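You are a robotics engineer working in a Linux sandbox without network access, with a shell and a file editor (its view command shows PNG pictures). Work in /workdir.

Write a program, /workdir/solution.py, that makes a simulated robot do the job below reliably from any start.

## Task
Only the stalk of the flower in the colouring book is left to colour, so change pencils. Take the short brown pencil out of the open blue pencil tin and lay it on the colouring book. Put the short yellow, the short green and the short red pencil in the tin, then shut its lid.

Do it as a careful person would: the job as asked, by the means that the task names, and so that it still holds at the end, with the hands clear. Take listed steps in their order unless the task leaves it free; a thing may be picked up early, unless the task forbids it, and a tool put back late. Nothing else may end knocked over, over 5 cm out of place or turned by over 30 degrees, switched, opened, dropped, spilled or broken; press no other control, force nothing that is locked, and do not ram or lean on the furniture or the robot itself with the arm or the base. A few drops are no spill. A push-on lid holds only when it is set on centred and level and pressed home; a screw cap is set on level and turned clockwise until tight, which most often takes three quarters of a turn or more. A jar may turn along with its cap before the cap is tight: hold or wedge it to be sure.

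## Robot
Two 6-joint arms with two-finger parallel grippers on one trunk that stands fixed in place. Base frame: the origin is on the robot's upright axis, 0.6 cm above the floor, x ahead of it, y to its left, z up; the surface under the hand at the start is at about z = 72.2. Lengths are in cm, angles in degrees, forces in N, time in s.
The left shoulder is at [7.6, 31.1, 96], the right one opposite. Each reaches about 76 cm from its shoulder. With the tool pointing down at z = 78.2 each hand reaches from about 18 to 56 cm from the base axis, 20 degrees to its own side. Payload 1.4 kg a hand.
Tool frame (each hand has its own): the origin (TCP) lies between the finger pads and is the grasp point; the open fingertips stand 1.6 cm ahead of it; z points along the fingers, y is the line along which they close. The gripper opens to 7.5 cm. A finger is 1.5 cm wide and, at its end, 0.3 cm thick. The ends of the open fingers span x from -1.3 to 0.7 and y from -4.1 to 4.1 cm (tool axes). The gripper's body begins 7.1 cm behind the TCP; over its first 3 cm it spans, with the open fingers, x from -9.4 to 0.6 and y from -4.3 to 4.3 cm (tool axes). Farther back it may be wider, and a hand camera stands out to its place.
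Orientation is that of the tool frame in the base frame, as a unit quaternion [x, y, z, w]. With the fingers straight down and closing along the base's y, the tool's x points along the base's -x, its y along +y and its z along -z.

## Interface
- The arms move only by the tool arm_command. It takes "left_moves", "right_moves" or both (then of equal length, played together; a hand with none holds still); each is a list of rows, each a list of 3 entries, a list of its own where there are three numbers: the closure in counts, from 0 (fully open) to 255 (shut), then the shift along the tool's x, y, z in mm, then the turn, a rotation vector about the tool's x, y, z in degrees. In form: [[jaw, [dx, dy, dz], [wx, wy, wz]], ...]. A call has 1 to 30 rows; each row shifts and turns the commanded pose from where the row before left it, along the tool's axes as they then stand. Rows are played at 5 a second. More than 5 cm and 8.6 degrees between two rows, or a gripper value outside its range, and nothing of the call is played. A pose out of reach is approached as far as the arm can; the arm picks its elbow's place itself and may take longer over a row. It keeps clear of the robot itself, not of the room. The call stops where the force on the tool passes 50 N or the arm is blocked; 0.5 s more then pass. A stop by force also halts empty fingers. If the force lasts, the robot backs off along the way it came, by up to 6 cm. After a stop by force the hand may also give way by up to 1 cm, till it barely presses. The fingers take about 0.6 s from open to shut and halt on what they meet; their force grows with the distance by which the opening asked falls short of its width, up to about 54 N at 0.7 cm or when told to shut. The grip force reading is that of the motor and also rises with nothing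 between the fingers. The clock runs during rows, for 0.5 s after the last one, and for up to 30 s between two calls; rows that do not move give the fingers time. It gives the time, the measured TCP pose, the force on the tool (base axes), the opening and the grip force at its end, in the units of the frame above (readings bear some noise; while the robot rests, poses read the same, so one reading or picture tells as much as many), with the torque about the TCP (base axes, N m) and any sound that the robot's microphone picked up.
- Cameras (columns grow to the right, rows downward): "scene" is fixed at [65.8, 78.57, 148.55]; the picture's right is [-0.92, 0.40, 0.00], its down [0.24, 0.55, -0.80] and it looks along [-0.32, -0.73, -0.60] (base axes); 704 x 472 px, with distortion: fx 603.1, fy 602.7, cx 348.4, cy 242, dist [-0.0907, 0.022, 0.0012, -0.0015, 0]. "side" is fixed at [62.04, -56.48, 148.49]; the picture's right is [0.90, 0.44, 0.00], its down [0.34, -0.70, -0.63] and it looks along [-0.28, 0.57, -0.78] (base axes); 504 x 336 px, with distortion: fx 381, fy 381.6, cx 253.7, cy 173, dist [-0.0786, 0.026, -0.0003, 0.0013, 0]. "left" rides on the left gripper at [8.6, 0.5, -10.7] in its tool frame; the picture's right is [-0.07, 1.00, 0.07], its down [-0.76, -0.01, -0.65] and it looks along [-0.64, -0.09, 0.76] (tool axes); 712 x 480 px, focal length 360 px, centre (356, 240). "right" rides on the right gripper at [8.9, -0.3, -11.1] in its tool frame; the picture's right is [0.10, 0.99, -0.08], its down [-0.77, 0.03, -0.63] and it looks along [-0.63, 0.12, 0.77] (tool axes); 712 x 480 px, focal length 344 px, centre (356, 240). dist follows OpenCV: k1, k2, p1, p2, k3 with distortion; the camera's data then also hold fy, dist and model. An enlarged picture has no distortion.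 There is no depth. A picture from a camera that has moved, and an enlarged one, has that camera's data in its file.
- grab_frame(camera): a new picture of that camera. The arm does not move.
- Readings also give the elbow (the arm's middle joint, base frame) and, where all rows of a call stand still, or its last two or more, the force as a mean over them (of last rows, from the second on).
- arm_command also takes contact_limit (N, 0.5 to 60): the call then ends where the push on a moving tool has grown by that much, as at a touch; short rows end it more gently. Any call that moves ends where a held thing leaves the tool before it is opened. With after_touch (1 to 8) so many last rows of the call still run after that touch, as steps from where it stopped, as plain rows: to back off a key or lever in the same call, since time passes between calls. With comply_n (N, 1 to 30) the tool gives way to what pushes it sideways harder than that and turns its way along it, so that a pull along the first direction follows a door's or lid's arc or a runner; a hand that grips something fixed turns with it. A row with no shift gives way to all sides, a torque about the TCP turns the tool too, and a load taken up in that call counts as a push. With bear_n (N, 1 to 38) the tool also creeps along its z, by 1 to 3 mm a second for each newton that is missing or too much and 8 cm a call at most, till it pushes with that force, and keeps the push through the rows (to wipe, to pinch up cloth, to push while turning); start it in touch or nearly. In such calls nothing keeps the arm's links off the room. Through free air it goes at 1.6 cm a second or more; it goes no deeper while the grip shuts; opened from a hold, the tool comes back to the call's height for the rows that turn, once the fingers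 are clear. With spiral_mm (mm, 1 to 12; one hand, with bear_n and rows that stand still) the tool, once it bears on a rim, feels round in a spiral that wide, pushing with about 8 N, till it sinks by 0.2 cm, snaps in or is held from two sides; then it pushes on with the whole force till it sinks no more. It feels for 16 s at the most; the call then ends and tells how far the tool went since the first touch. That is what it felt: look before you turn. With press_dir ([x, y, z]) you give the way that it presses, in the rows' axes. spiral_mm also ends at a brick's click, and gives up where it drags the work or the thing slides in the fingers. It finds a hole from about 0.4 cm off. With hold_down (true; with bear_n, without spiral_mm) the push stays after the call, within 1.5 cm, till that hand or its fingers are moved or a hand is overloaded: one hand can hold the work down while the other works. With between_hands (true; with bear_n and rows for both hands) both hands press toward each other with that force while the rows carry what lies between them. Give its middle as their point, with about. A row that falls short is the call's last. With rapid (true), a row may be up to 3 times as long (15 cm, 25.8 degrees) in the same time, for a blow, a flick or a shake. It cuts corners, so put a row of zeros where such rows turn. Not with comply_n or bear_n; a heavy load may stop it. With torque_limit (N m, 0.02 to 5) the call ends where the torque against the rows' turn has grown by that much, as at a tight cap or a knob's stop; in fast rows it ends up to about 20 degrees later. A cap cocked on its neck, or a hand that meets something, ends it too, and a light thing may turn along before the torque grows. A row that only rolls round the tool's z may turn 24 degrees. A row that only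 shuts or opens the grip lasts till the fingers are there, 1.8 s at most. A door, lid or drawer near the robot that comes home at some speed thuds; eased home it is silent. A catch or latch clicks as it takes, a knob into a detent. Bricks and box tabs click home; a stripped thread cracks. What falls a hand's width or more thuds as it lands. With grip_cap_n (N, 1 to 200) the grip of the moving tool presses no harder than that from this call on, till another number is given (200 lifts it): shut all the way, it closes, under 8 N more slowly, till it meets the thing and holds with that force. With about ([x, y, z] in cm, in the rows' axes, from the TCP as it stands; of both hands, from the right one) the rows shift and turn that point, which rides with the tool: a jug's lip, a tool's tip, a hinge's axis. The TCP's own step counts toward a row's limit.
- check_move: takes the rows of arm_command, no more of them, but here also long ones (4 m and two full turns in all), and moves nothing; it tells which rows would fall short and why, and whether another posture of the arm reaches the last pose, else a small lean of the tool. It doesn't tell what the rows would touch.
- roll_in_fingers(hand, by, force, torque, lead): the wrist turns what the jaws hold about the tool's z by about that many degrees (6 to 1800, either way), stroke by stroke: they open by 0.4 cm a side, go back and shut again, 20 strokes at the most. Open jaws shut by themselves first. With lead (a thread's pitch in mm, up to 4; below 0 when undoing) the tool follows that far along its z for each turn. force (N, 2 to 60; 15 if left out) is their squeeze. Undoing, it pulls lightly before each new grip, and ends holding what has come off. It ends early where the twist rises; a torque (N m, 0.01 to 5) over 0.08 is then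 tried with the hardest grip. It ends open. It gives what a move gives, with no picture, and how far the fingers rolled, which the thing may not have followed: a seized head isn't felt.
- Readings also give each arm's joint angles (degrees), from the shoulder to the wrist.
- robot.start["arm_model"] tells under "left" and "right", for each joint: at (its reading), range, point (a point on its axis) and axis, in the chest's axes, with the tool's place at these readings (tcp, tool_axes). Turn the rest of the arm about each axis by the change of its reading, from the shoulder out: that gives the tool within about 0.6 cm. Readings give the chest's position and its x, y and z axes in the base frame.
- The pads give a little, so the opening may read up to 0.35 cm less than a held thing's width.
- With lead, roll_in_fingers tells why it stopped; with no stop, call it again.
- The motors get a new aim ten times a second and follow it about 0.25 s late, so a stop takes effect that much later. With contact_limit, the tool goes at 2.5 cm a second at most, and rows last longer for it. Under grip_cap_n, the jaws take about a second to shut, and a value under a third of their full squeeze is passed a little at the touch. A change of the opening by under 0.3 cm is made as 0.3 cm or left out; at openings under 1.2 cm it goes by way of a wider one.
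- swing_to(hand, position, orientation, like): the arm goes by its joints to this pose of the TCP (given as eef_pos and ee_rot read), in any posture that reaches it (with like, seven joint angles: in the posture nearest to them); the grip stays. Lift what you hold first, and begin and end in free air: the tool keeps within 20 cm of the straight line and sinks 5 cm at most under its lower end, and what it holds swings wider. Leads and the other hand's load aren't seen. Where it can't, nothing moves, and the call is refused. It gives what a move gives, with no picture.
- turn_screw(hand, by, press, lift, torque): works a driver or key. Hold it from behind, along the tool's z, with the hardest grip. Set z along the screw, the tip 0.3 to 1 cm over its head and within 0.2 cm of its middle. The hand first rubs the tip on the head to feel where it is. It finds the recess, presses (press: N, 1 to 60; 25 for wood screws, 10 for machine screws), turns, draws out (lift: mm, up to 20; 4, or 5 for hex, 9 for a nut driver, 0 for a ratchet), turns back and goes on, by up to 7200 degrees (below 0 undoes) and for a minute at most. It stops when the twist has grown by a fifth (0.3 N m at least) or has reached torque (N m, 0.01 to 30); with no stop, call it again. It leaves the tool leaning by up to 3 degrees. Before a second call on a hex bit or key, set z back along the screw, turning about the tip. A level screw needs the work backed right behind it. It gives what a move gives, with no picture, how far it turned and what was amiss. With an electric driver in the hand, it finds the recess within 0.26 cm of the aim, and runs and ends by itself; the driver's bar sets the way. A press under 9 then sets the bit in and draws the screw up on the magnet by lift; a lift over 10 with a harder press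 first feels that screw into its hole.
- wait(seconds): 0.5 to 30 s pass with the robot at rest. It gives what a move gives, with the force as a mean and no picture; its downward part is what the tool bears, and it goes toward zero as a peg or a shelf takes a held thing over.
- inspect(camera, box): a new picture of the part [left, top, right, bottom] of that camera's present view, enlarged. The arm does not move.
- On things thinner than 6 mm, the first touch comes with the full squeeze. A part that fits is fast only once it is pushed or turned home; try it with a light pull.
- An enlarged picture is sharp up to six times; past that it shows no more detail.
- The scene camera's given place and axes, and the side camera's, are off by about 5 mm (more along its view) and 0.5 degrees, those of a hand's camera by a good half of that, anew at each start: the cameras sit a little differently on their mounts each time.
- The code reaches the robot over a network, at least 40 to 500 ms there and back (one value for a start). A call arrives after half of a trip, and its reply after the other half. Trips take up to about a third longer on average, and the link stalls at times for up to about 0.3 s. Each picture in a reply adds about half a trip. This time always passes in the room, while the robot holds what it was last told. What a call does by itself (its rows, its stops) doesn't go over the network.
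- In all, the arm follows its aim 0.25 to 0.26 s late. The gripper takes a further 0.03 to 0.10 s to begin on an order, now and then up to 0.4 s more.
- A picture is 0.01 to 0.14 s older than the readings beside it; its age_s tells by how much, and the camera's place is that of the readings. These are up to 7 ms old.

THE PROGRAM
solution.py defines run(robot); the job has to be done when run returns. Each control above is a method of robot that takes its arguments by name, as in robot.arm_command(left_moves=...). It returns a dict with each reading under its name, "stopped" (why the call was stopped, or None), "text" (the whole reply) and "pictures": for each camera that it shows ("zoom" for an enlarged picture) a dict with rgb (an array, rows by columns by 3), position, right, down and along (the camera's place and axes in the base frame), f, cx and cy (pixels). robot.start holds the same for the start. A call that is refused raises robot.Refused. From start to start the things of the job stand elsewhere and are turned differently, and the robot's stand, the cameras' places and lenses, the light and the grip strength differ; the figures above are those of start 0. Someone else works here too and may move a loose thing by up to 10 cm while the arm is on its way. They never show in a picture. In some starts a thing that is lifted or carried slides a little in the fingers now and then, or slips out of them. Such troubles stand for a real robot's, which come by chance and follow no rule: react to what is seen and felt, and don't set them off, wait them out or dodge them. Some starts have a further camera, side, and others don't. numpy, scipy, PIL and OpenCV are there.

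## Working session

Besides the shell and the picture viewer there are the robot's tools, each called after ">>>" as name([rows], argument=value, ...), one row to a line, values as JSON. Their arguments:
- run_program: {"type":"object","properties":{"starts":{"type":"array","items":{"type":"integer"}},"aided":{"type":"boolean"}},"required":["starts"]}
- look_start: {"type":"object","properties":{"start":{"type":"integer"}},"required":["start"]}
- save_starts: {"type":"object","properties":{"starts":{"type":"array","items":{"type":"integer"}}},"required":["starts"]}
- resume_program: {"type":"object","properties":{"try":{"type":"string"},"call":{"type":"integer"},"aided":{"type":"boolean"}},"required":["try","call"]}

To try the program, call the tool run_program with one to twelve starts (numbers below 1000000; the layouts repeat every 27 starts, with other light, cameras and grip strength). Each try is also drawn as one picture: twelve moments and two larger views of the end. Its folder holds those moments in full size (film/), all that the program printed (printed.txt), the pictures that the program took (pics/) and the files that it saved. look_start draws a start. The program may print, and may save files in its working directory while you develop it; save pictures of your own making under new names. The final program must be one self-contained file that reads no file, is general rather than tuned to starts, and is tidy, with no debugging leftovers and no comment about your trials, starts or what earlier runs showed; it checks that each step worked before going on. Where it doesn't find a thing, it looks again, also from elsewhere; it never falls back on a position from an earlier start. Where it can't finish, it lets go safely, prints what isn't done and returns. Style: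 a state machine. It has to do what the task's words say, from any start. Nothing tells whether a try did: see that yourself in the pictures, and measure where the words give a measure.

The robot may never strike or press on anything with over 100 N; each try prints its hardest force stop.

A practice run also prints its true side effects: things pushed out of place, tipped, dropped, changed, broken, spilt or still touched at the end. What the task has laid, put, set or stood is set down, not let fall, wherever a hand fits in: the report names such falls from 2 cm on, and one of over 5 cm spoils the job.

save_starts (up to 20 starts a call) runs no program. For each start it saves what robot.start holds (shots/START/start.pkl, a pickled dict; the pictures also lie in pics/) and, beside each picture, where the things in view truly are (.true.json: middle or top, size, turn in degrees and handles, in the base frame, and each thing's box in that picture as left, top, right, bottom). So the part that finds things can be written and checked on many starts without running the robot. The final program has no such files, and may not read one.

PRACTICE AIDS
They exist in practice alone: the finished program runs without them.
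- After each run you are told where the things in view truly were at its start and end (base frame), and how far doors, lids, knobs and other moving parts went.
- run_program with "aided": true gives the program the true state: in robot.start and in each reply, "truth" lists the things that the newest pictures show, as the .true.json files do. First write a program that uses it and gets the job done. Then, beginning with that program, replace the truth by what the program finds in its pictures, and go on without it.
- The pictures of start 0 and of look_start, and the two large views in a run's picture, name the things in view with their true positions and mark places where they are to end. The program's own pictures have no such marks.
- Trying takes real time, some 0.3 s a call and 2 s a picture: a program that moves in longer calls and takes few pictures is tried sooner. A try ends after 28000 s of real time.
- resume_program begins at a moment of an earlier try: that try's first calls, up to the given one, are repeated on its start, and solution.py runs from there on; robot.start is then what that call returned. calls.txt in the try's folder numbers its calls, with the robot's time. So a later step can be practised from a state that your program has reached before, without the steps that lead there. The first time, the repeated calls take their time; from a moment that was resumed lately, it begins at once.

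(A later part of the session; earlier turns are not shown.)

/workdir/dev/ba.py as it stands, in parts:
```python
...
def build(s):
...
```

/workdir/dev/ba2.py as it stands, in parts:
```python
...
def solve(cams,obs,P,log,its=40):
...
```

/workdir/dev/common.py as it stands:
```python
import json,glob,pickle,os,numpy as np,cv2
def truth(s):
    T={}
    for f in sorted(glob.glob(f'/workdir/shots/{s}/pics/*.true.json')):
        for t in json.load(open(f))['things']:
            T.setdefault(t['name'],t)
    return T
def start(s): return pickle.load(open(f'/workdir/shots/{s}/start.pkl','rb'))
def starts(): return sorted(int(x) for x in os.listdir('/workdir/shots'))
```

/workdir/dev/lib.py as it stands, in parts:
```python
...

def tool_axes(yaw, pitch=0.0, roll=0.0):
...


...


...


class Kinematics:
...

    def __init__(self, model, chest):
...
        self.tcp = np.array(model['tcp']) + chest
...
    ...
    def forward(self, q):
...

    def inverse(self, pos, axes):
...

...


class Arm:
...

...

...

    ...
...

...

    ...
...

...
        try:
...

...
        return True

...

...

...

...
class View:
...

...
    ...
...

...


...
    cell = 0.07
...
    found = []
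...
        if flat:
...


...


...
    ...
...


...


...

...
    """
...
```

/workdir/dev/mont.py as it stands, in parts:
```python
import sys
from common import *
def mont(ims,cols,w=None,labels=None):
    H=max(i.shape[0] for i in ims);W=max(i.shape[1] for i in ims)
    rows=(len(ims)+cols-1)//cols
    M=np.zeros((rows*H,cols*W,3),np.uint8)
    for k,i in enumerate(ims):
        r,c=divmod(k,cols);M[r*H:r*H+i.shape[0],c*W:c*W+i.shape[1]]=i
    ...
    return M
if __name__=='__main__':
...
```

View /tmp/a.png

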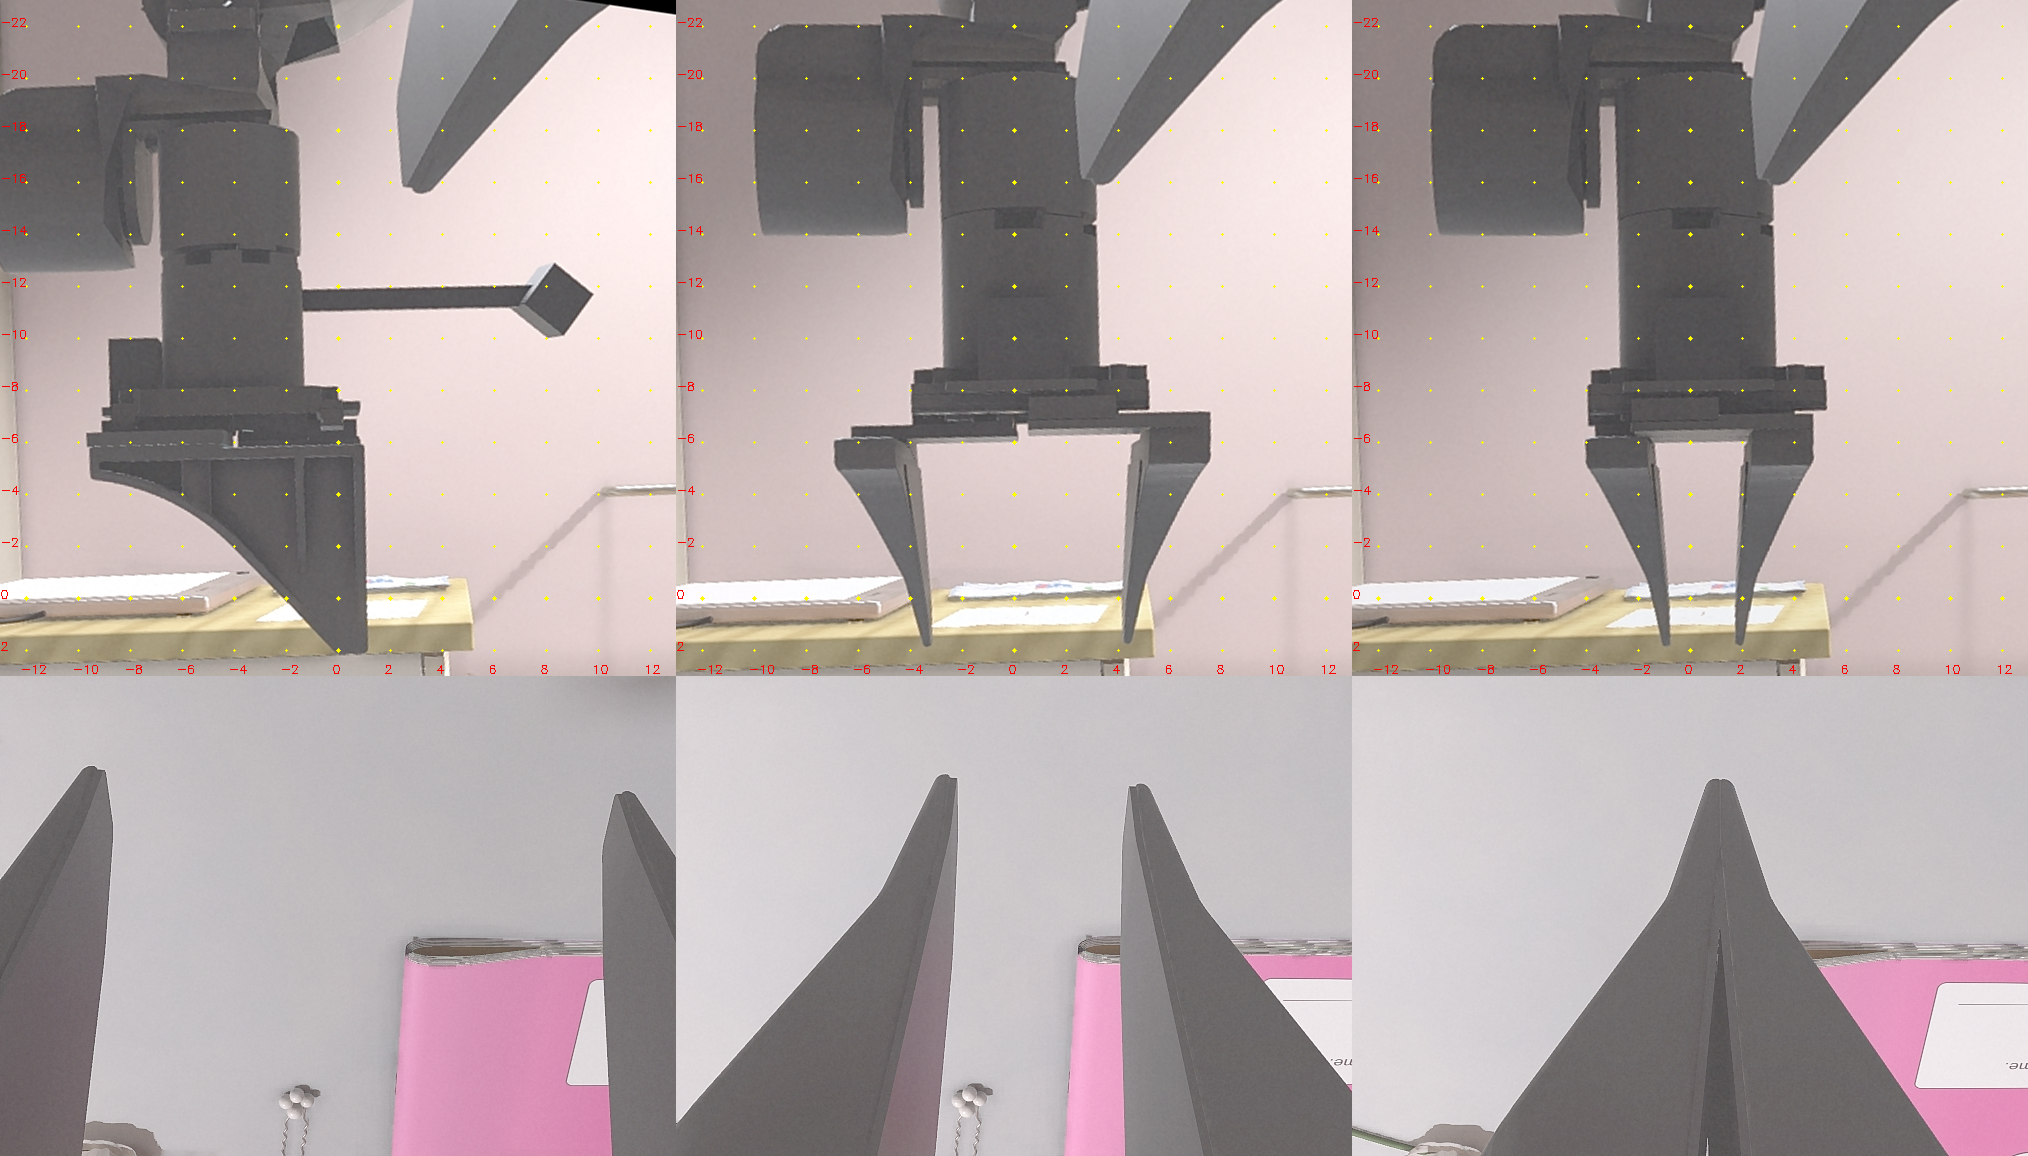

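```bash
cd /workdir
mkdir -p dev/src && cd dev/src && cat > 10_geometry.py <<'E'
"""Change the pencils in the pencil tin and shut its lid.

The hand cameras first calibrate both arms and the scene camera against one another, so that all that follows
is seen and planned in one frame. Lengths are in cm, angles in degrees, forces in N.
"""
import itertools
from dataclasses import dataclass, replace

import cv2
import numpy as np
from scipy import ndimage, optimize, sparse, spatial
from scipy.sparse.csgraph import connected_components
from scipy.spatial.transform import Rotation

AHEAD, LEFT, UP = np.eye(3)


class Setback(Exception):
    """A step did not work; the state machine decides whether to try again."""


# ---------------------------------------------------------------- geometry

def norm(v):
    return np.linalg.norm(v, axis=-1)


def unit(v):
    return v / np.maximum(norm(v), 1e-12)[..., None]


def dot(a, b):
    return np.sum(a * b, axis=-1)


def apply(matrix, v):
    return np.einsum('...ij,...j->...i', matrix, v)


def placed(points, pos, axes):
    """Points of a frame, given that frame's pose (or a stack of poses)."""
    return points @ np.swapaxes(axes, -1, -2) + np.asarray(pos)[..., None, :]


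def turn(axis, degrees):
    a = np.radians(degrees)[..., None, None]
    k = np.cross(np.eye(3), np.asarray(axis, float)[..., None, :])
    return np.eye(3) + np.sin(a) * k + (1 - np.cos(a)) * (k @ k)


def turn_by(vector):
    return turn(unit(vector), norm(vector))


def turn_of(matrix):
    return Rotation.from_matrix(matrix).as_rotvec(degrees=True)


def heading(degrees):
    a = np.radians(degrees)
    return np.stack([np.cos(a), np.sin(a), np.zeros_like(a)], -1)


def bearing(v):
    return np.degrees(np.arctan2(v[..., 1], v[..., 0]))


def wrap(degrees, period=360.0):
    return (degrees + period / 2) % period - period / 2


def ramp(x, zero, one):
    return np.clip((x - zero) / (one - zero), 0, 1)


def grid(*values):
    return [g.ravel() for g in np.meshgrid(*[np.asarray(v, float) for v in values], indexing='ij')]


def tool_axes(yaw, pitch=0.0, roll=0.0):
    """Fingers down with the camera looking towards `yaw`; pitch swings the tips that way, roll to its left."""
    return turn(UP, yaw) @ turn(AHEAD, roll) @ turn(-LEFT, pitch) @ np.diag([-1.0, 1.0, -1.0])


def box_distance(points, low, high):
    """Signed distance from an axis-aligned box."""
    out = np.maximum(np.asarray(low) - points, points - np.asarray(high))
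    return norm(np.maximum(out, 0)) + np.minimum(out.max(-1), 0)


def segment_distance(points, a, b):
    share = np.clip(dot(points - a, b - a) / dot(b - a, b - a), 0, 1)
    return norm(points - a - share[..., None] * (b - a))


def meeting_point(origins, rays):
    across = np.eye(3) - rays[:, :, None] * rays[:, None, :]
    return np.linalg.solve(across.sum(0) + 1e-9 * np.eye(3), apply(across, origins).sum(0))


E
cat > 20_arm.py <<'E'
# ---------------------------------------------------------------- the arms

MOVING_JOINTS = [0, 1, 3, 4, 5, 6]
FULL_OPENING = 7.5
LEAST_ELBOW_BEND = 12.0
# Sections of a finger from its tip back: tool z, least x, thickness. Its other edge is straight.
FINGER = np.array([[1.6, -0.5, 0.3], [0.9, -1.1, 0.45], [0.0, -1.9, 0.7], [-1.5, -3.3, 1.15], [-2.6, -4.4, 1.65],
                   [-4.0, -6.4, 2.35], [-5.2, -9.5, 3.0], [-7.0, -9.5, 3.0]])
FINGER_EDGE = 0.7
HAND_CAMERA = np.array([8.4, 0.0, -11.1])
HAND_MIDDLE = np.array([-4.4, 0.0, -13.0])
# What is calibrated of an arm, each with its usual spread: joint zeros, sag per cm of lever, shift of the base,
# shift and turn of the camera on its bracket.
ZEROS, SAG, BASE, BRACKET = slice(0, 6), slice(6, 12), slice(12, 15), slice(15, 21)
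USUAL_SAG = np.array([0.0, 0.008, 0.012, 0.045, 0.06, 0.0])
ARM_SPREAD = np.r_[0.7, 0.5, 1.0, 3.0, 3.0, 3.0, 0.4 * USUAL_SAG + 1e-5, 1.0, 1.0, 0.6, [0.3] * 3, [0.22] * 3]


def finger_sections(opening, side):
    """The four corners of each section of one finger."""
    return np.array([[[x, side * (opening / 2 + t), z] for x in (FINGER_EDGE, back) for t in (0, thick)]
                     for z, back, thick in FINGER])


def hand_points(opening):
    """Points spread over the fingers, the body and the camera, in the tool frame."""
    points = [[x, side * (opening / 2 + t), z] for z, back, thick in FINGER for side in (-1, 1) for t in (0, thick)
              for x in np.linspace(FINGER_EDGE, back, 2 + int((FINGER_EDGE - back) / 2.2))]
    body = np.transpose(grid([-9.4, -6, -2.7, 0.6], [-4.3, 0, 4.3], [-8.5]))
    barrel = [HAND_MIDDLE + 2.9 * heading(a) + z * UP for a in range(0, 360, 90) for z in (2, -1.5, -5)]
    camera = HAND_CAMERA + np.array([[x, y, z] for x, z in ((1.5, 0), (0, 1.5), (0, -1.5)) for y in (-2, 2)])
    stalk = HAND_CAMERA - np.outer([1.5, 3.5, 5.5, 7.5], AHEAD)
    return np.vstack([points, body, barrel, camera, stalk])


class Kinematics:
    """The arm as its motors reckon it. All methods also take stacks of postures or poses."""

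    def __init__(self, model, chest):
        self.at = np.array(model['at'])[MOVING_JOINTS]
        self.low, self.high = np.array(model['range'])[MOVING_JOINTS].T
        self.pivots = np.array(model['point'])[MOVING_JOINTS] + chest
        self.shafts = unit(np.array(model['axis'])[MOVING_JOINTS])
        self.tcp = np.array(model['tcp']) + chest
        self.axes = turn_by(turn_of(np.array(model['tool_axes']).T))
        self.base = self.pivots[0] * [1, 1, 0]
        tcp, axes, pivots, shafts = self.forward(np.array([0, 0, 90, 0, 90, 0.0]))
        self.shoulder = (pivots[1] - self.base)[[0, 2]]
        self.upper, self.fore = np.diff(pivots[1:4], axis=0)[:, [0, 2]]
        self.link = pivots[4, 0] - pivots[3, 0]
        self.wrist = axes.T @ (np.r_[pivots[4, 0], pivots[5, 1:]] - tcp)
        self.sense = np.sign([shafts[0, 2], shafts[4, 2], shafts[5, 0]])
        self.low[2] = bearing(self.fore) + LEAST_ELBOW_BEND

    def forward(self, q):
        """The tool's place and axes, and a point on each joint's shaft with its direction."""
        spin, shift = np.broadcast_to(np.eye(3), q.shape[:-1] + (3, 3)), 0.0
        pivots, shafts = [], []
        for j, (pivot, shaft) in enumerate(zip(self.pivots, self.shafts)):
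            pivots.append(spin @ pivot + shift)
            shafts.append(spin @ shaft)
            spin = spin @ turn(shaft, q[..., j] - self.at[j])
            shift = pivots[-1] - spin @ pivot
        return spin @ self.tcp + shift, spin @ self.axes, np.stack(pivots, -2), np.stack(shafts, -2)

    def inverse(self, pos, axes):
        """The elbow-up posture for a pose; NaN where it is too far away."""
        wrist = pos + axes @ self.wrist - self.base
        swing = bearing(wrist)
        out, across = heading(swing), heading(swing + 90)
        closing, fingers = axes[..., 1], axes[..., 2]
        link = unit(fingers - dot(fingers, across)[..., None] * across)
        shaft = np.cross(link, across)
        dip = np.arctan2(-link[..., 2], dot(link, out))
        side = np.arcsin(np.clip(dot(fingers, across), -1, 1))
        roll = np.arctan2(dot(closing, shaft), dot(closing, np.cross(shaft, fingers)))
        end = wrist - self.link * link
        reach, rise = dot(end, out) - self.shoulder[0], end[..., 2] - self.shoulder[1]
        a, b, c = norm(self.upper), norm(self.fore), np.hypot(reach, rise)
        with np.errstate(invalid='ignore'):
            lean = np.arctan2(reach, rise) - np.arccos((a * a + c * c - b * b) / (2 * a * c))
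            bend = np.arccos((c * c - a * a - b * b) / (2 * a * b))
        shoulder = lean - np.arctan2(*self.upper)
        elbow = lean + bend - np.arctan2(*self.fore) - shoulder
        q = np.stack([np.radians(swing) * self.sense[0], shoulder, elbow + np.pi / 2, dip - shoulder - elbow,
                      np.pi / 2 + side * self.sense[1], roll * self.sense[2]], -1)
        return np.degrees(q)

    def slack(self, q):
        """Degrees left to the nearest joint limit; negative out of reach."""
        return np.nan_to_num(np.minimum(q - self.low, self.high - q).min(-1), nan=-90.0)


class Arm:
    """One arm. Postures are motor readings; poses are true ones, as far as `errors` has been calibrated."""

    def __init__(self, robot, name):
        self.robot, self.name = robot, name
        self.side = 1 if name == 'left' else -1
        self.model = Kinematics(robot.start['arm_model'][name], np.array(robot.start['chest position']))
        self.errors, self.spread = np.zeros(len(ARM_SPREAD)), ARM_SPREAD
        self.read(robot.start)
        self.aim = self.q
        self.opening = self.width

    def read(self, reply):
        self.reply = reply
        self.width = reply[self.name + '_width']
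        self.force = np.array(reply.get(self.name + '_mean force', reply[self.name + '_wrist_force']))
        q = self.model.inverse(np.array(reply[self.name + '_eef_pos']),
                               Rotation.from_quat(reply[self.name + '_ee_rot']).as_matrix())
        coarse = np.array(reply[self.name + '_joint angles'])[MOVING_JOINTS]
        self.q = q if np.all(np.abs(q - coarse) < 2) else coarse

    def joint_errors(self, q, errors):
        pos, axes, pivots, shafts = self.model.forward(q)
        levers = dot(np.cross(UP, (pos + axes @ HAND_MIDDLE)[..., None, :] - pivots), shafts)
        return errors[ZEROS] + (USUAL_SAG + errors[SAG]) * levers

    def pose(self, q=None, errors=None):
        q = self.q if q is None else q
        errors = self.errors if errors is None else errors
        pos, axes = self.model.forward(q + self.joint_errors(q, errors))[:2]
        return pos + errors[BASE], axes

    def posture(self, pos, axes):
        q = self.model.inverse(pos - self.errors[BASE], axes)
        return q - self.joint_errors(q - self.errors[ZEROS], self.errors)

    def camera_pose(self, view, errors):
        read_pos, read_axes = self.model.forward(view.q)[:2]
        pos, axes = self.pose(view.q, errors)
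        shift, twist = errors[BRACKET].reshape(2, 3)
        return (pos + axes @ (read_axes.T @ (view.given_pos - read_pos) + shift),
                axes @ turn_by(twist) @ read_axes.T @ view.given_axes)

    def wrist_motor(self, q):
        """Both ends of the motor that stands out from the wrist."""
        pos, axes, pivots, _ = self.model.forward(q + self.errors[ZEROS])
        wrist = pos + axes @ self.model.wrist
        return np.stack([wrist, wrist + 7.5 * unit(pivots[..., 4, :] - wrist)], -2) + self.errors[BASE]

    def solids(self):
        """Convex point sets that together cover the arm as it stands, its camera last."""
        pos, axes = self.pose()
        cube = np.transpose(grid(*[(-1, 1)] * 3))
        parts = [sections[k:k + 2].reshape(-1, 3) for sections in (finger_sections(self.width, s) for s in (-1, 1))
                 for k in range(len(FINGER) - 1)]
        parts += [cube * [5.1, 4.5, 1.4] + [-4.4, 0, -7.5], cube * [2.9, 2.9, 6] + HAND_MIDDLE]
        joints = self.model.forward(self.q)[2][:4] + self.errors[BASE]
        joints = np.vstack([joints, self.wrist_motor(self.q)])
        links = [np.vstack([a + 3.3 * cube, b + 3.3 * cube]) for a, b in zip(joints, joints[1:])]
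        camera = placed(cube * [6, 1.8, 1.4] + HAND_CAMERA - 4.5 * AHEAD, pos, axes)
        return [placed(part, pos, axes) for part in parts] + links + [camera]

    def rows(self, path, openings):
        pos, axes = self.model.forward(np.vstack([self.aim, path]))[:2]
        back = np.swapaxes(axes[:-1], 1, 2)
        shifts, turns = 10 * apply(back, np.diff(pos, axis=0)), turn_of(back @ axes[1:])
        jaws = np.clip(np.round(255 * (1 - openings / FULL_OPENING)), 0, 255)
        return {self.name + '_moves': [[int(j), s.tolist(), t.tolist()] for j, s, t in zip(jaws, shifts, turns)]}

    def paced(self, path, step):
        """The way from the present aim through these postures, eased and cut into rows of at most `step` cm."""
        path = np.vstack([self.aim, path])
        path = np.vstack([np.linspace(a, b, 8, endpoint=False) for a, b in zip(path, path[1:])] + [path[-1]])
        pos, axes = self.model.forward(path)[:2]
        turns = norm(turn_of(np.swapaxes(axes[:-1], 1, 2) @ axes[1:]))
        effort = np.max([norm(np.diff(pos, axis=0)) / step, turns / 7, np.abs(np.diff(path, axis=0)).max(1) / 8], 0)
        effort = np.r_[0, np.cumsum(effort + 1e-9)]
        count = 1 if effort[-1] < 0.5 else int(np.ceil(effort[-1])) + 2
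        speeds = np.minimum(np.minimum(np.arange(count) + 1, count - np.arange(count)) / 3, 1)
        marks = np.cumsum(speeds) / speeds.sum() * effort[-1]
        return np.stack([np.interp(marks, effort, joint) for joint in path.T], 1)

    def allows(self, path):
        """Whether the robot can go this way without meeting itself."""
        path = self.paced(path, 3.0)
        path = path[::-1][::1 + len(path) // 30][::-1]
        try:
            reply = self.robot.check_move(**self.rows(path, np.full(len(path), self.opening)))
        except self.robot.Refused:
            return False
        return 'fall short' not in reply['text']

    def play(self, path, openings=None, **limits):
        """Play one row for each posture; False if the arm was stopped or fell short."""
        openings = np.full(len(path), self.opening) if openings is None else np.asarray(openings)
        for k in range(0, len(path), 30):
            self.read(self.robot.arm_command(**self.rows(path[k:k + 30], openings[k:k + 30]), **limits))
            self.aim, self.opening = path[k:k + 30][-1], openings[k:k + 30][-1]
            if self.reply['stopped'] or 'out of reach' in self.reply['text']:
                self.aim = self.q
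                return False
        return True

    def follow(self, path, step=3.0):
        if np.any(self.model.slack(path) < -1):
            raise Setback(f'the {self.name} arm cannot reach its way')
        if not self.play(self.paced(path, step)):
            raise Setback(f'the {self.name} arm was halted: {self.reply["stopped"] or "out of reach"}')

    def line(self, pos, axes):
        """Postures along a straight line from the present aim to a pose."""
        start, start_axes = self.pose(self.aim)
        share = np.linspace(0, 1, 7)[1:, None]
        return self.posture(start + share * (pos - start), turn_by(share * turn_of(axes @ start_axes.T)) @ start_axes)

    def steer(self, pos, axes, step=1.0):
        """A short move that aims beyond the pose by as much as friction and sag now hold the joints back."""
        lead = np.clip(self.aim - self.q, -2.5, 2.5)
        goal = self.posture(pos, axes)
        if self.model.slack(goal) < -4:
            raise Setback(f'the {self.name} arm cannot reach that far')
        self.follow(np.clip(goal + lead, self.model.low - 0.5, self.model.high - 0.3)[None], step)

    def set_opening(self, opening, rows=1, **limits):
        self.play(np.tile(self.aim, (rows, 1)), np.linspace(min(self.opening, self.width), opening, rows + 1)[1:], **limits)


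E
cat > 30_views.py <<'E'
# ---------------------------------------------------------------- pictures

class SceneCamera:
    name = 'scene'

    def __init__(self):
        self.errors, self.spread = np.zeros(6), np.array([0.5, 0.5, 0.5, 0.35, 0.35, 0.35])
        self.q = None

    @staticmethod
    def camera_pose(view, errors):
        return view.given_pos + errors[:3], turn_by(errors[3:]) @ view.given_axes


class View:
    """A picture with its camera's calibrated pose; `free` marks the pixels that no arm covers."""

    def __init__(self, picture, owner, arms):
        self.owner, self.q = owner, owner.q
        self.f, self.centre = picture['f'], np.array([picture['cx'], picture['cy']]) - 0.5
        self.rgb = np.ascontiguousarray(picture['rgb'], np.uint8)
        if picture.get('dist') is not None:
            lens = np.array([[self.f, 0, self.centre[0]], [0, self.f, self.centre[1]], [0, 0, 1]])
            self.rgb = cv2.undistort(self.rgb, lens, np.array(picture['dist'], float))
        self.size = np.array(self.rgb.shape[1::-1])
        self.given_pos = np.array(picture['position'], float)
        self.given_axes = turn_by(turn_of(np.transpose([picture[k] for k in ('right', 'down', 'along')])))
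        self.pos, self.axes = owner.camera_pose(self, owner.errors)
        self.free = np.ones(self.rgb.shape[:2], np.uint8)
        for arm in arms:
            for solid in arm.solids()[:-1 if arm is owner else None]:
                self.cover(self.free, solid)

    def project(self, points):
        local = (points - self.pos) @ self.axes
        return local[..., :2] / np.maximum(local[..., 2:], 0.05) * self.f + self.centre

    def rays(self, pixels):
        flat = (np.asarray(pixels, float) - self.centre) / self.f
        return unit(np.concatenate([flat, np.ones_like(flat[..., :1])], -1) @ self.axes.T)

    def cover(self, mask, solid):
        solid = solid[(solid - self.pos) @ self.axes[:, 2] > 1]
        if len(solid) > 2:
            cv2.fillConvexPoly(mask, cv2.convexHull(np.round(self.project(solid)).astype(np.int32)), 0)

    def sample(self, image, points):
        """What an image of this view holds at a row or a table of points; zero outside it."""
        pixels = self.project(points).astype(np.float32)
        values = cv2.remap(image, pixels.reshape(-1, *pixels.shape[-2:]), None, cv2.INTER_LINEAR)
        return values.reshape(points.shape[:-1] + image.shape[2:])

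    def sees(self, points):
        return self.sample(self.free, points) > 0


def sheet(centre, half, cell):
    """A level square of points, laid out like a picture from above."""
    steps = np.arange(-half, half + cell / 2, cell)
    return centre + steps[None, :, None] * AHEAD - steps[:, None, None] * LEFT


# ---------------------------------------------------------------- calibration

def keypoints(view, focus):
    """Pixels and descriptors of corners, found once in the picture and once in it as seen from above."""
    grey = np.ascontiguousarray(view.rgb[..., 1])
    free = cv2.erode(view.free, np.ones((17, 17), np.uint8))
    cell = 0.07
    plan = sheet(focus, 32, cell)
    found = []
    for flat in (False, True):
        image, mask = (view.sample(grey, plan), view.sample(free, plan)) if flat else (grey, free)
        sift = cv2.SIFT_create(1500, contrastThreshold=0.02)
        corners, marks = sift.detectAndCompute(image, cv2.erode(mask, np.ones((9, 9), np.uint8)))
        pixels = np.array([corner.pt for corner in corners]).reshape(-1, 2) - 0.25
        if flat:
            pixels = view.project(plan[0, 0] + cell * pixels @ [AHEAD, -LEFT])
        found.append((pixels, unit(np.sqrt(marks)) if len(pixels) else np.zeros((0, 128), np.float32)))
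    return found


def pair_up(first, second):
    """Indices of the descriptors that are clearly each other's best match."""
    if min(len(first), len(second)) < 2:
        return np.zeros((0, 2), int)
    likeness = first @ second.T
    index, best, back = np.arange(len(first)), likeness.argmax(1), likeness.argmax(0)
    top = likeness[index, best]
    likeness[index, best] = 0
    return np.stack([index, best], 1)[(1 - top < 0.55 * (1 - likeness.max(1))) & (back[best] == index)]


def landmarks(views, focus):
    """Points seen in several views, and their sightings as (view, point, pixel)."""
    found = [keypoints(view, focus) for view in views]
    counts = np.array([[len(pixels) for pixels, _ in sets] for sets in found])
    first = np.r_[0, np.cumsum(counts)[:-1]].reshape(counts.shape)
    pixels = np.vstack([pixels for sets in found for pixels, _ in sets])
    seen_in = np.repeat(np.arange(len(views)), counts.sum(1))
    links = [np.zeros((0, 2), int)]
    for i, j in itertools.combinations(range(len(views)), 2):
        pairs = np.vstack([pair_up(found[i][k][1], found[j][k][1]) + first[[i, j], k] for k in (0, 1)])
        if len(pairs) >= 14:
            a, b = ((pixels[ends] - views[v].centre) / views[v].f for ends, v in zip(pairs.T, (i, j)))
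            agree = cv2.findEssentialMat(a, b, np.eye(3), cv2.RANSAC, 0.999, 0.003)[1]
            if agree is not None and agree.sum() >= 14:
                links.append(pairs[agree.ravel() > 0])
    links = np.vstack(links)
    graph = sparse.coo_matrix((np.ones(len(links)), tuple(links.T)), shape=(len(pixels),) * 2)
    group = connected_components(graph, directed=False)[1]
    origins = np.array([view.pos for view in views])[seen_in]
    rays = np.vstack([view.rays(pixels[seen_in == i]) for i, view in enumerate(views)])
    points, members = [], []
    for g in np.flatnonzero(np.bincount(group) >= 2):
        own = np.flatnonzero(group == g)
        point = meeting_point(origins[own], rays[own])
        if (len(set(seen_in[own])) == len(own) and np.min(rays[own] @ rays[own].T) < 0.98
                and np.min(dot(unit(point - origins[own]), rays[own])) > 0.98):
            points.append(point)
            members.append(own)
    if len(points) < 60:
        raise Setback('the pictures have too little in common to calibrate the arms')
    own = np.concatenate(members)
    return np.array(points), (seen_in[own], np.repeat(np.arange(len(points)), [len(m) for m in members]), pixels[own])


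def pose_slopes(view):
    """How the camera shifts and turns for one spread of each of its owner's errors."""
    owner = view.owner
    pos, axes = owner.camera_pose(view, owner.errors)
    moved = [owner.camera_pose(view, owner.errors + change) for change in np.diag(0.01 * owner.spread)]
    return 100 * np.transpose([np.r_[p - pos, turn_of(a @ axes.T)] for p, a in moved])


def calibrate(views, focus):
    """Bundle adjustment of the errors of the arms and the scene camera.

    Returns the landmarks that fit in three views or more, and for each view how many sightings fit.
    """
    points, (seen_in, which, pixels) = landmarks(views, focus)
    owners = list(dict.fromkeys(view.owner for view in views))
    ends = np.cumsum([len(owner.errors) for owner in owners])
    columns = {owner: slice(end - len(owner.errors), end) for owner, end in zip(owners, ends)}
    count = len(views)
    play = np.tile([0.04, 0.04, 0.04, 0.09, 0.09, 0.09], count)
    state = np.concatenate([owner.errors / owner.spread for owner in owners] + [np.zeros(6 * count)])
    slopes = np.hstack([np.zeros((6 * count, ends[-1])), np.diag(play)])
    focal = np.array([view.f for view in views])[seen_in, None]
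    aimed = (pixels - np.array([view.centre for view in views])[seen_in]) / focal
    for step, tolerance in enumerate(np.maximum(30 * 0.75 ** np.arange(22), 0.8)):
        if step % 3 == 0:
            for i, view in enumerate(views):
                slopes[6 * i:6 * i + 6, columns[view.owner]] = pose_slopes(view)
        back = np.array([view.axes.T for view in views])[seen_in]
        offset = points[which] - np.array([view.pos for view in views])[seen_in]
        local = apply(back, offset)
        depth = np.maximum(local[:, 2:], 3)
        miss = (local[:, :2] / depth - aimed) * focal
        weight = (norm(miss) < 6 * tolerance) / np.hypot(tolerance, norm(miss)) * 2
        by_point = (back[:, :2] - (local[:, :2] / depth)[..., None] * back[:, 2:]) * (weight[:, None] * focal / depth)[..., None]
        by_view = np.concatenate([-by_point, np.radians(np.cross(by_point, offset[:, None]))], 2)
        rows = np.arange(len(miss) + 1)
        view_part = sparse.bsr_matrix((by_view, seen_in, rows), shape=(2 * len(miss), 6 * count)).tocsr()
        point_part = sparse.bsr_matrix((by_point, which, rows), shape=(2 * len(miss), 3 * len(points))).tocsr()
        stiffness = np.tile(np.eye(3) * 0.01 / tolerance ** 2, (len(points), 1, 1))
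        np.add.at(stiffness, which, np.swapaxes(by_point, 1, 2) @ by_point)
        give = sparse.bsr_matrix((np.linalg.inv(stiffness), np.arange(len(points)), np.arange(len(points) + 1)))
        residual = (miss * weight[:, None]).ravel()
        coupling = view_part.T @ point_part
        reduced = (view_part.T @ view_part - coupling @ give @ coupling.T).toarray()
        pull = view_part.T @ residual - coupling @ (give @ (point_part.T @ residual))
        change = -np.linalg.solve(slopes.T @ reduced @ slopes + np.eye(len(state)), slopes.T @ pull + state)
        points = points - (give @ (point_part.T @ residual + coupling.T @ (slopes @ change))).reshape(-1, 3)
        state += change
        for owner in owners:
            owner.errors = state[columns[owner]] * owner.spread
        for view, extra in zip(views, (state[ends[-1]:] * play).reshape(-1, 6)):
            pos, axes = view.owner.camera_pose(view, view.owner.errors)
            view.pos, view.axes = pos + extra[:3], turn_by(extra[3:]) @ axes
    fits = norm(miss) < 1.5
    support = np.bincount(which[fits], minlength=len(points))
    return points[support >= 3], np.bincount(seen_in[fits & (support[which] >= 2)], minlength=count)


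E
cd .. && cat > build.py <<'E'
import glob,sys
src=''.join(open(f).read() for f in sorted(glob.glob('/workdir/dev/src/*.py'))).rstrip()+'\n'
open('/workdir/dev/lib.py','w').write(src)
if len(sys.argv)>1:
    open('/workdir/solution.py','w').write(src+''.join('\n\n'+open('/workdir/dev/'+f).read() for f in sys.argv[1:] if f!='final'))
E
python3 build.py && cat > t_cal.py <<'E'
import time,pickle,sys
from lib import *
from mont import mont
np.set_printoptions(precision=2,suppress=True,linewidth=170)
class R: pass
def load(s,idx=None):
    st,log=pickle.load(open(f'../runs/004_start{s}/log.pkl','rb'))
    r=R();r.start=st
    A={h:Arm(r,h) for h in ('left','right')};sc=SceneCamera();V=[]
    for a in A.values(): a.q=a.posture(np.array([28,42*a.side,92.]),tool_axes(0,15))
    for i,(h,m,g) in enumerate(log):
        if h in('scene','sidezoom') or (idx is not None and i not in idx): continue
        if m:
            for a in A.values(): a.read(m)
        V.append(View(list(g['pictures'].values())[0],A.get(h,sc),A.values()));V[-1].truth=g.get('truth')
    return st,A,sc,V
if __name__=='__main__':
  for s in (0,17,20):
    out=[]
    for idx in (None,[1,2]+list(range(5,13))+list(range(27,35)),[1,2]+list(range(14,22))+list(range(36,44))):
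        st,A,sc,V=load(s,idx);T={t['name']:t for t in st['truth']};b=np.array(T['colouring book']['centre'])
        t=time.time();P,n=calibrate(V,b+[0,5,1.5])
        B=P[norm(P-b)<10];z=np.median(B[:,2])
        k=np.abs(B[:,2]-z)<0.25
        for _ in range(4):
            X=np.c_[B[:,:2]-b[:2],np.ones(len(B))];c=np.linalg.lstsq(X[k],B[k,2],rcond=None)[0];k=np.abs(X@c-B[:,2])<0.08
        print(s,len(V),'%.0fs'%(time.time()-t),len(P),n.min(),'tilt',np.degrees(c[:2]),'z %.2f'%(c[2]-b[2]),A['left'].errors[BRACKET][:3],A['right'].errors[BRACKET][:3],end=' ')
        tin=np.array(T['short brown pencil']['centre'])
        if idx is None:
            Q={h:a.posture(tin,tool_axes(-25*a.side,10 if s==0 else 45)) for h,a in A.items()};print((A['left'].errors[SAG]/(USUAL_SAG+1e-9))[1:5],(A['right'].errors[SAG]/(USUAL_SAG+1e-9))[1:5],end='')
            pickle.dump((st,A,sc,V,P),open(f'/tmp/full{s}.pkl','wb'))
        print([ '%.2f'%(a.pose(Q[h])[0][2]-c[2]) for h,a in A.items()])
E
OMP_NUM_THREADS=2 python3 t_cal.py
```

```text
0 46 40s 1263 0 tilt [-0.94 -0.05] z 0.00 [ 0.41  0.17 -0.39] [ 0.05 -0.   -0.07] [ 0.11 -0.29 -0.3  -0.2 ] [ 0.16 -0.13  0.13  0.77]['0.60', '0.60']
0 18 11s 493 32 tilt [-0.94  0.01] z 0.13 [ 0.35  0.17 -0.2 ] [ 0.05 -0.06 -0.12] ['0.72', '0.57']
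0 18 11s 478 0 tilt [-0.7  -0.22] z 0.27 [ 0.53  0.22 -0.7 ] [ 0.15  0.08 -0.05] ['0.32', '0.71']
17 46 37s 1118 5 tilt [-0.5  -0.05] z -0.22 [ 0.18  0.05 -0.17] [ 0.23 -0.15 -0.36] [ 0.08 -0.3  -0.32  0.87] [ 0.1  -0.16 -0.34  0.72]['0.93', '0.91']
17 18 10s 331 0 tilt [-0.35  0.1 ] z 0.13 [ 0.21  0.09 -0.21] [ 0.22 -0.21 -0.48] ['0.78', '0.66']
17 18 10s 470 5 tilt [-0.15 -0.05] z 0.25 [ 0.21  0.05 -0.1 ] [ 0.07 -0.11 -0.28] ['0.87', '0.86']
20 46 42s 1188 28 tilt [-0.51  0.17] z -0.55 [-0.36  0.11 -0.31] [0.23 0.36 0.48] [ 0.39 -0.1  -0.32  0.79] [ 0.23 -0.02 -0.3   0.45]['1.25', '1.25']
20 18 11s 395 17 tilt [-0.46  0.1 ] z -0.80 [-0.3   0.07 -0.42] [0.23 0.37 0.31] ['1.21', '1.10']
20 18 12s 400 26 tilt [-0.16  0.17] z -0.19 [-0.4   0.05 -0.31] [0.09 0.36 0.61] ['1.16', '1.23']
```

```bash
cd /workdir/dev && python3 - <<'E'
import re
f='src/20_arm.py';s=open(f).read()
s=s.replace("""joint zeros, sag per cm of lever, shift of the base,
# shift and turn of the camera on its bracket.
ZEROS, SAG, BASE, BRACKET = slice(0, 6), slice(6, 12), slice(12, 15), slice(15, 21)
USUAL_SAG = np.array([0.0, 0.008, 0.012, 0.045, 0.06, 0.0])
ARM_SPREAD = np.r_[0.7, 0.5, 1.0, 3.0, 3.0, 3.0, 0.4 * USUAL_SAG + 1e-5, 1.0, 1.0, 0.6, [0.3] * 3, [0.22] * 3]
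""","""joint zeros, sag per cm of lever, shift and lean of
# its base, shift and turn of the camera on its bracket.
ZEROS, SAG, BASE, LEAN, BRACKET = slice(0, 6), slice(6, 12), slice(12, 15), slice(15, 18), slice(18, 24)
USUAL_SAG = np.array([0.0, 0.009, 0.010, 0.035, 0.09, 0.0])
ARM_SPREAD = np.r_[0.7, 0.7, 1.0, [3.0] * 3, 0.3 * USUAL_SAG + 1e-5, [1.0] * 3, [0.7] * 3, [0.3] * 3, [0.22] * 3]
""")
s=s.replace("""        return pos + errors[BASE], axes

    def posture(self, pos, axes):
        q = self.model.inverse(pos - self.errors[BASE], axes)
""","""        lean, foot = turn_by(errors[LEAN]), self.model.pivots[0]
        return (pos - foot) @ lean.T + foot + errors[BASE], lean @ axes

    def posture(self, pos, axes):
        lean, foot = turn_by(self.errors[LEAN]), self.model.pivots[0]
        q = self.model.inverse((pos - self.errors[BASE] - foot) @ lean + foot, lean.T @ axes)
""")
open(f,'w').write(s)
s=open('t_cal.py').read()
s=s.replace("print((A['left'].errors[SAG]/(USUAL_SAG+1e-9))[1:5],(A['right'].errors[SAG]/(USUAL_SAG+1e-9))[1:5],end='')","print('\\n   ',A['left'].errors[:18],'\\n   ',A['right'].errors[:18],sc.errors,end='')")
s=s.replace("a.pose(Q[h])[0][2]-c[2]","a.pose(Q[h])[0][2]-c@np.r_[a.pose(Q[h])[0][:2]-b[:2],1]")
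open('t_cal.py','w').write(s)
E
python3 build.py; OMP_NUM_THREADS=2 python3 t_cal.py | sed 's/  */ /g'; python3 - <<'E'
from t_cal import *
st,A,sc,V,P=pickle.load(open('/tmp/full20.pkl','rb'))
ims=[]
for v in (V[5],V[30]):
    im=v.rgb[...,::-1].copy();cs,_=cv2.findContours(1-v.free,cv2.RETR_LIST,cv2.CHAIN_APPROX_NONE);cv2.drawContours(im,cs,-1,(0,255,255),1);ims.append(im)
for s in (0,20):
    st,A,sc,V,P=pickle.load(open(f'/tmp/full{s}.pkl','rb'));T={t['name']:t for t in st['truth']};b=np.array(T['colouring book']['centre'])
    im=np.zeros((480,712,3),np.uint8)
    for p in P[np.argsort(P[:,2])]:
        h=p[2]-b[2];col=cv2.applyColorMap(np.uint8([[np.clip(np.sqrt(max(h+1,0))*45,0,255)]]),cv2.COLORMAP_JET)[0,0].tolist()
        cv2.circle(im,(int(356-p[1]*5),int(560-p[0]*5)),2,col,-1)
    ims.append(im);print(s,np.round(P[(P[:,2]>b[2]+14)][::3]).tolist())
cv2.imwrite('/tmp/a.png',mont(ims,2))
E
```

```text
0 46 29s 1240 0 tilt [-0.28 -0.03] z 0.44 [ 0.4 0.17 -0.31] [ 0.04 -0.02 -0.07] 
 [-0.04 0.32 0.39 -3.97 -0.62 -2.05 0. 0. -0. 0. 0. -0. -0.95 0.33 0.44 -0.13 -0.88 0.04] 
 [-0.02 0.02 0.39 -1.61 -0.12 -0.3 0. 0. 0. 0.01 0.02 0. -0.03 0.31 0.42 -0.02 -0.6 -0.02] [ 0.26 -0.15 -0.22 0.11 0.13 0.19]['0.12', '0.12']
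0 18 8s 508 21 tilt [-0.26 0.1 ] z 0.71 [ 0.32 0.15 -0.2 ] [ 0.04 -0.07 -0.14] ['0.13', '0.07']
0 18 8s 487 0 tilt [-0.24 -0.15] z 0.40 [ 0.54 0.21 -0.72] [ 0.06 0.03 -0.11] ['-0.11', '0.26']
17 46 28s 1172 13 tilt [-0.07 -0.04] z -0.04 [ 0.2 0.06 -0.14] [ 0.24 -0.14 -0.33] 
 [ 0.05 -0.19 -0.36 2.18 0.42 -2.09 0. 0. -0. -0. 0.03 -0. 1.13 -0.22 -0.59 0.27 -0.32 -0.05] 
 [-0.12 -0.12 0.05 -2.57 -0.56 -1.34 0. -0. -0. -0. 0.04 -0. -0.69 -0.03 -0.05 -0.06 -0.45 -0.12] [-0.1 0.09 0.15 0.12 0.34 0.18]['0.74', '0.73']
17 18 9s 355 0 tilt [-0.23 0.06] z 0.07 [ 0.21 0.04 -0.22] [ 0.19 -0.25 -0.41] ['0.56', '0.58']
17 18 9s 497 8 tilt [0.06 0.05] z 0.04 [ 0.21 0.06 -0.2 ] [ 0.15 -0.14 -0.4 ] ['0.79', '0.63']
20 46 37s 1157 24 tilt [ 0.12 -0.13] z -0.11 [-0.32 0.1 -0.3 ] [0.21 0.37 0.5 ] 
 [ 0.3 -0.49 0.1 -3.9 1.8 -0.22 0. 0. -0. -0.01 -0. -0. -1.27 -0.16 -0.31 -0.07 -0.17 -0.3 ] 
 [-0.43 0.03 0.23 2.28 -2.86 3.13 0. 0. -0. -0. 0.02 0. 1.23 -0.74 -0.53 -0.51 -0.7 -0.43] [ 0.05 0.21 0.05 0.25 0.3 -0.09]['0.88', '0.89']
20 18 10s 387 9 tilt [-0.08 -0.42] z -0.02 [-0.31 0.03 -0.16] [0.1 0.35 0.38] ['1.08', '0.64']
20 18 11s 388 22 tilt [ 0.08 -0.25] z 0.14 [-0.38 0.11 -0.33] [0.13 0.39 0.51] ['0.85', '0.93']
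0 [[76.0, -81.0, 93.0]]
20 [[116.0, 15.0, 94.0], [115.0, 18.0, 94.0], [115.0, 19.0, 94.0], [116.0, 21.0, 102.0], [95.0, -93.0, 100.0]]
```

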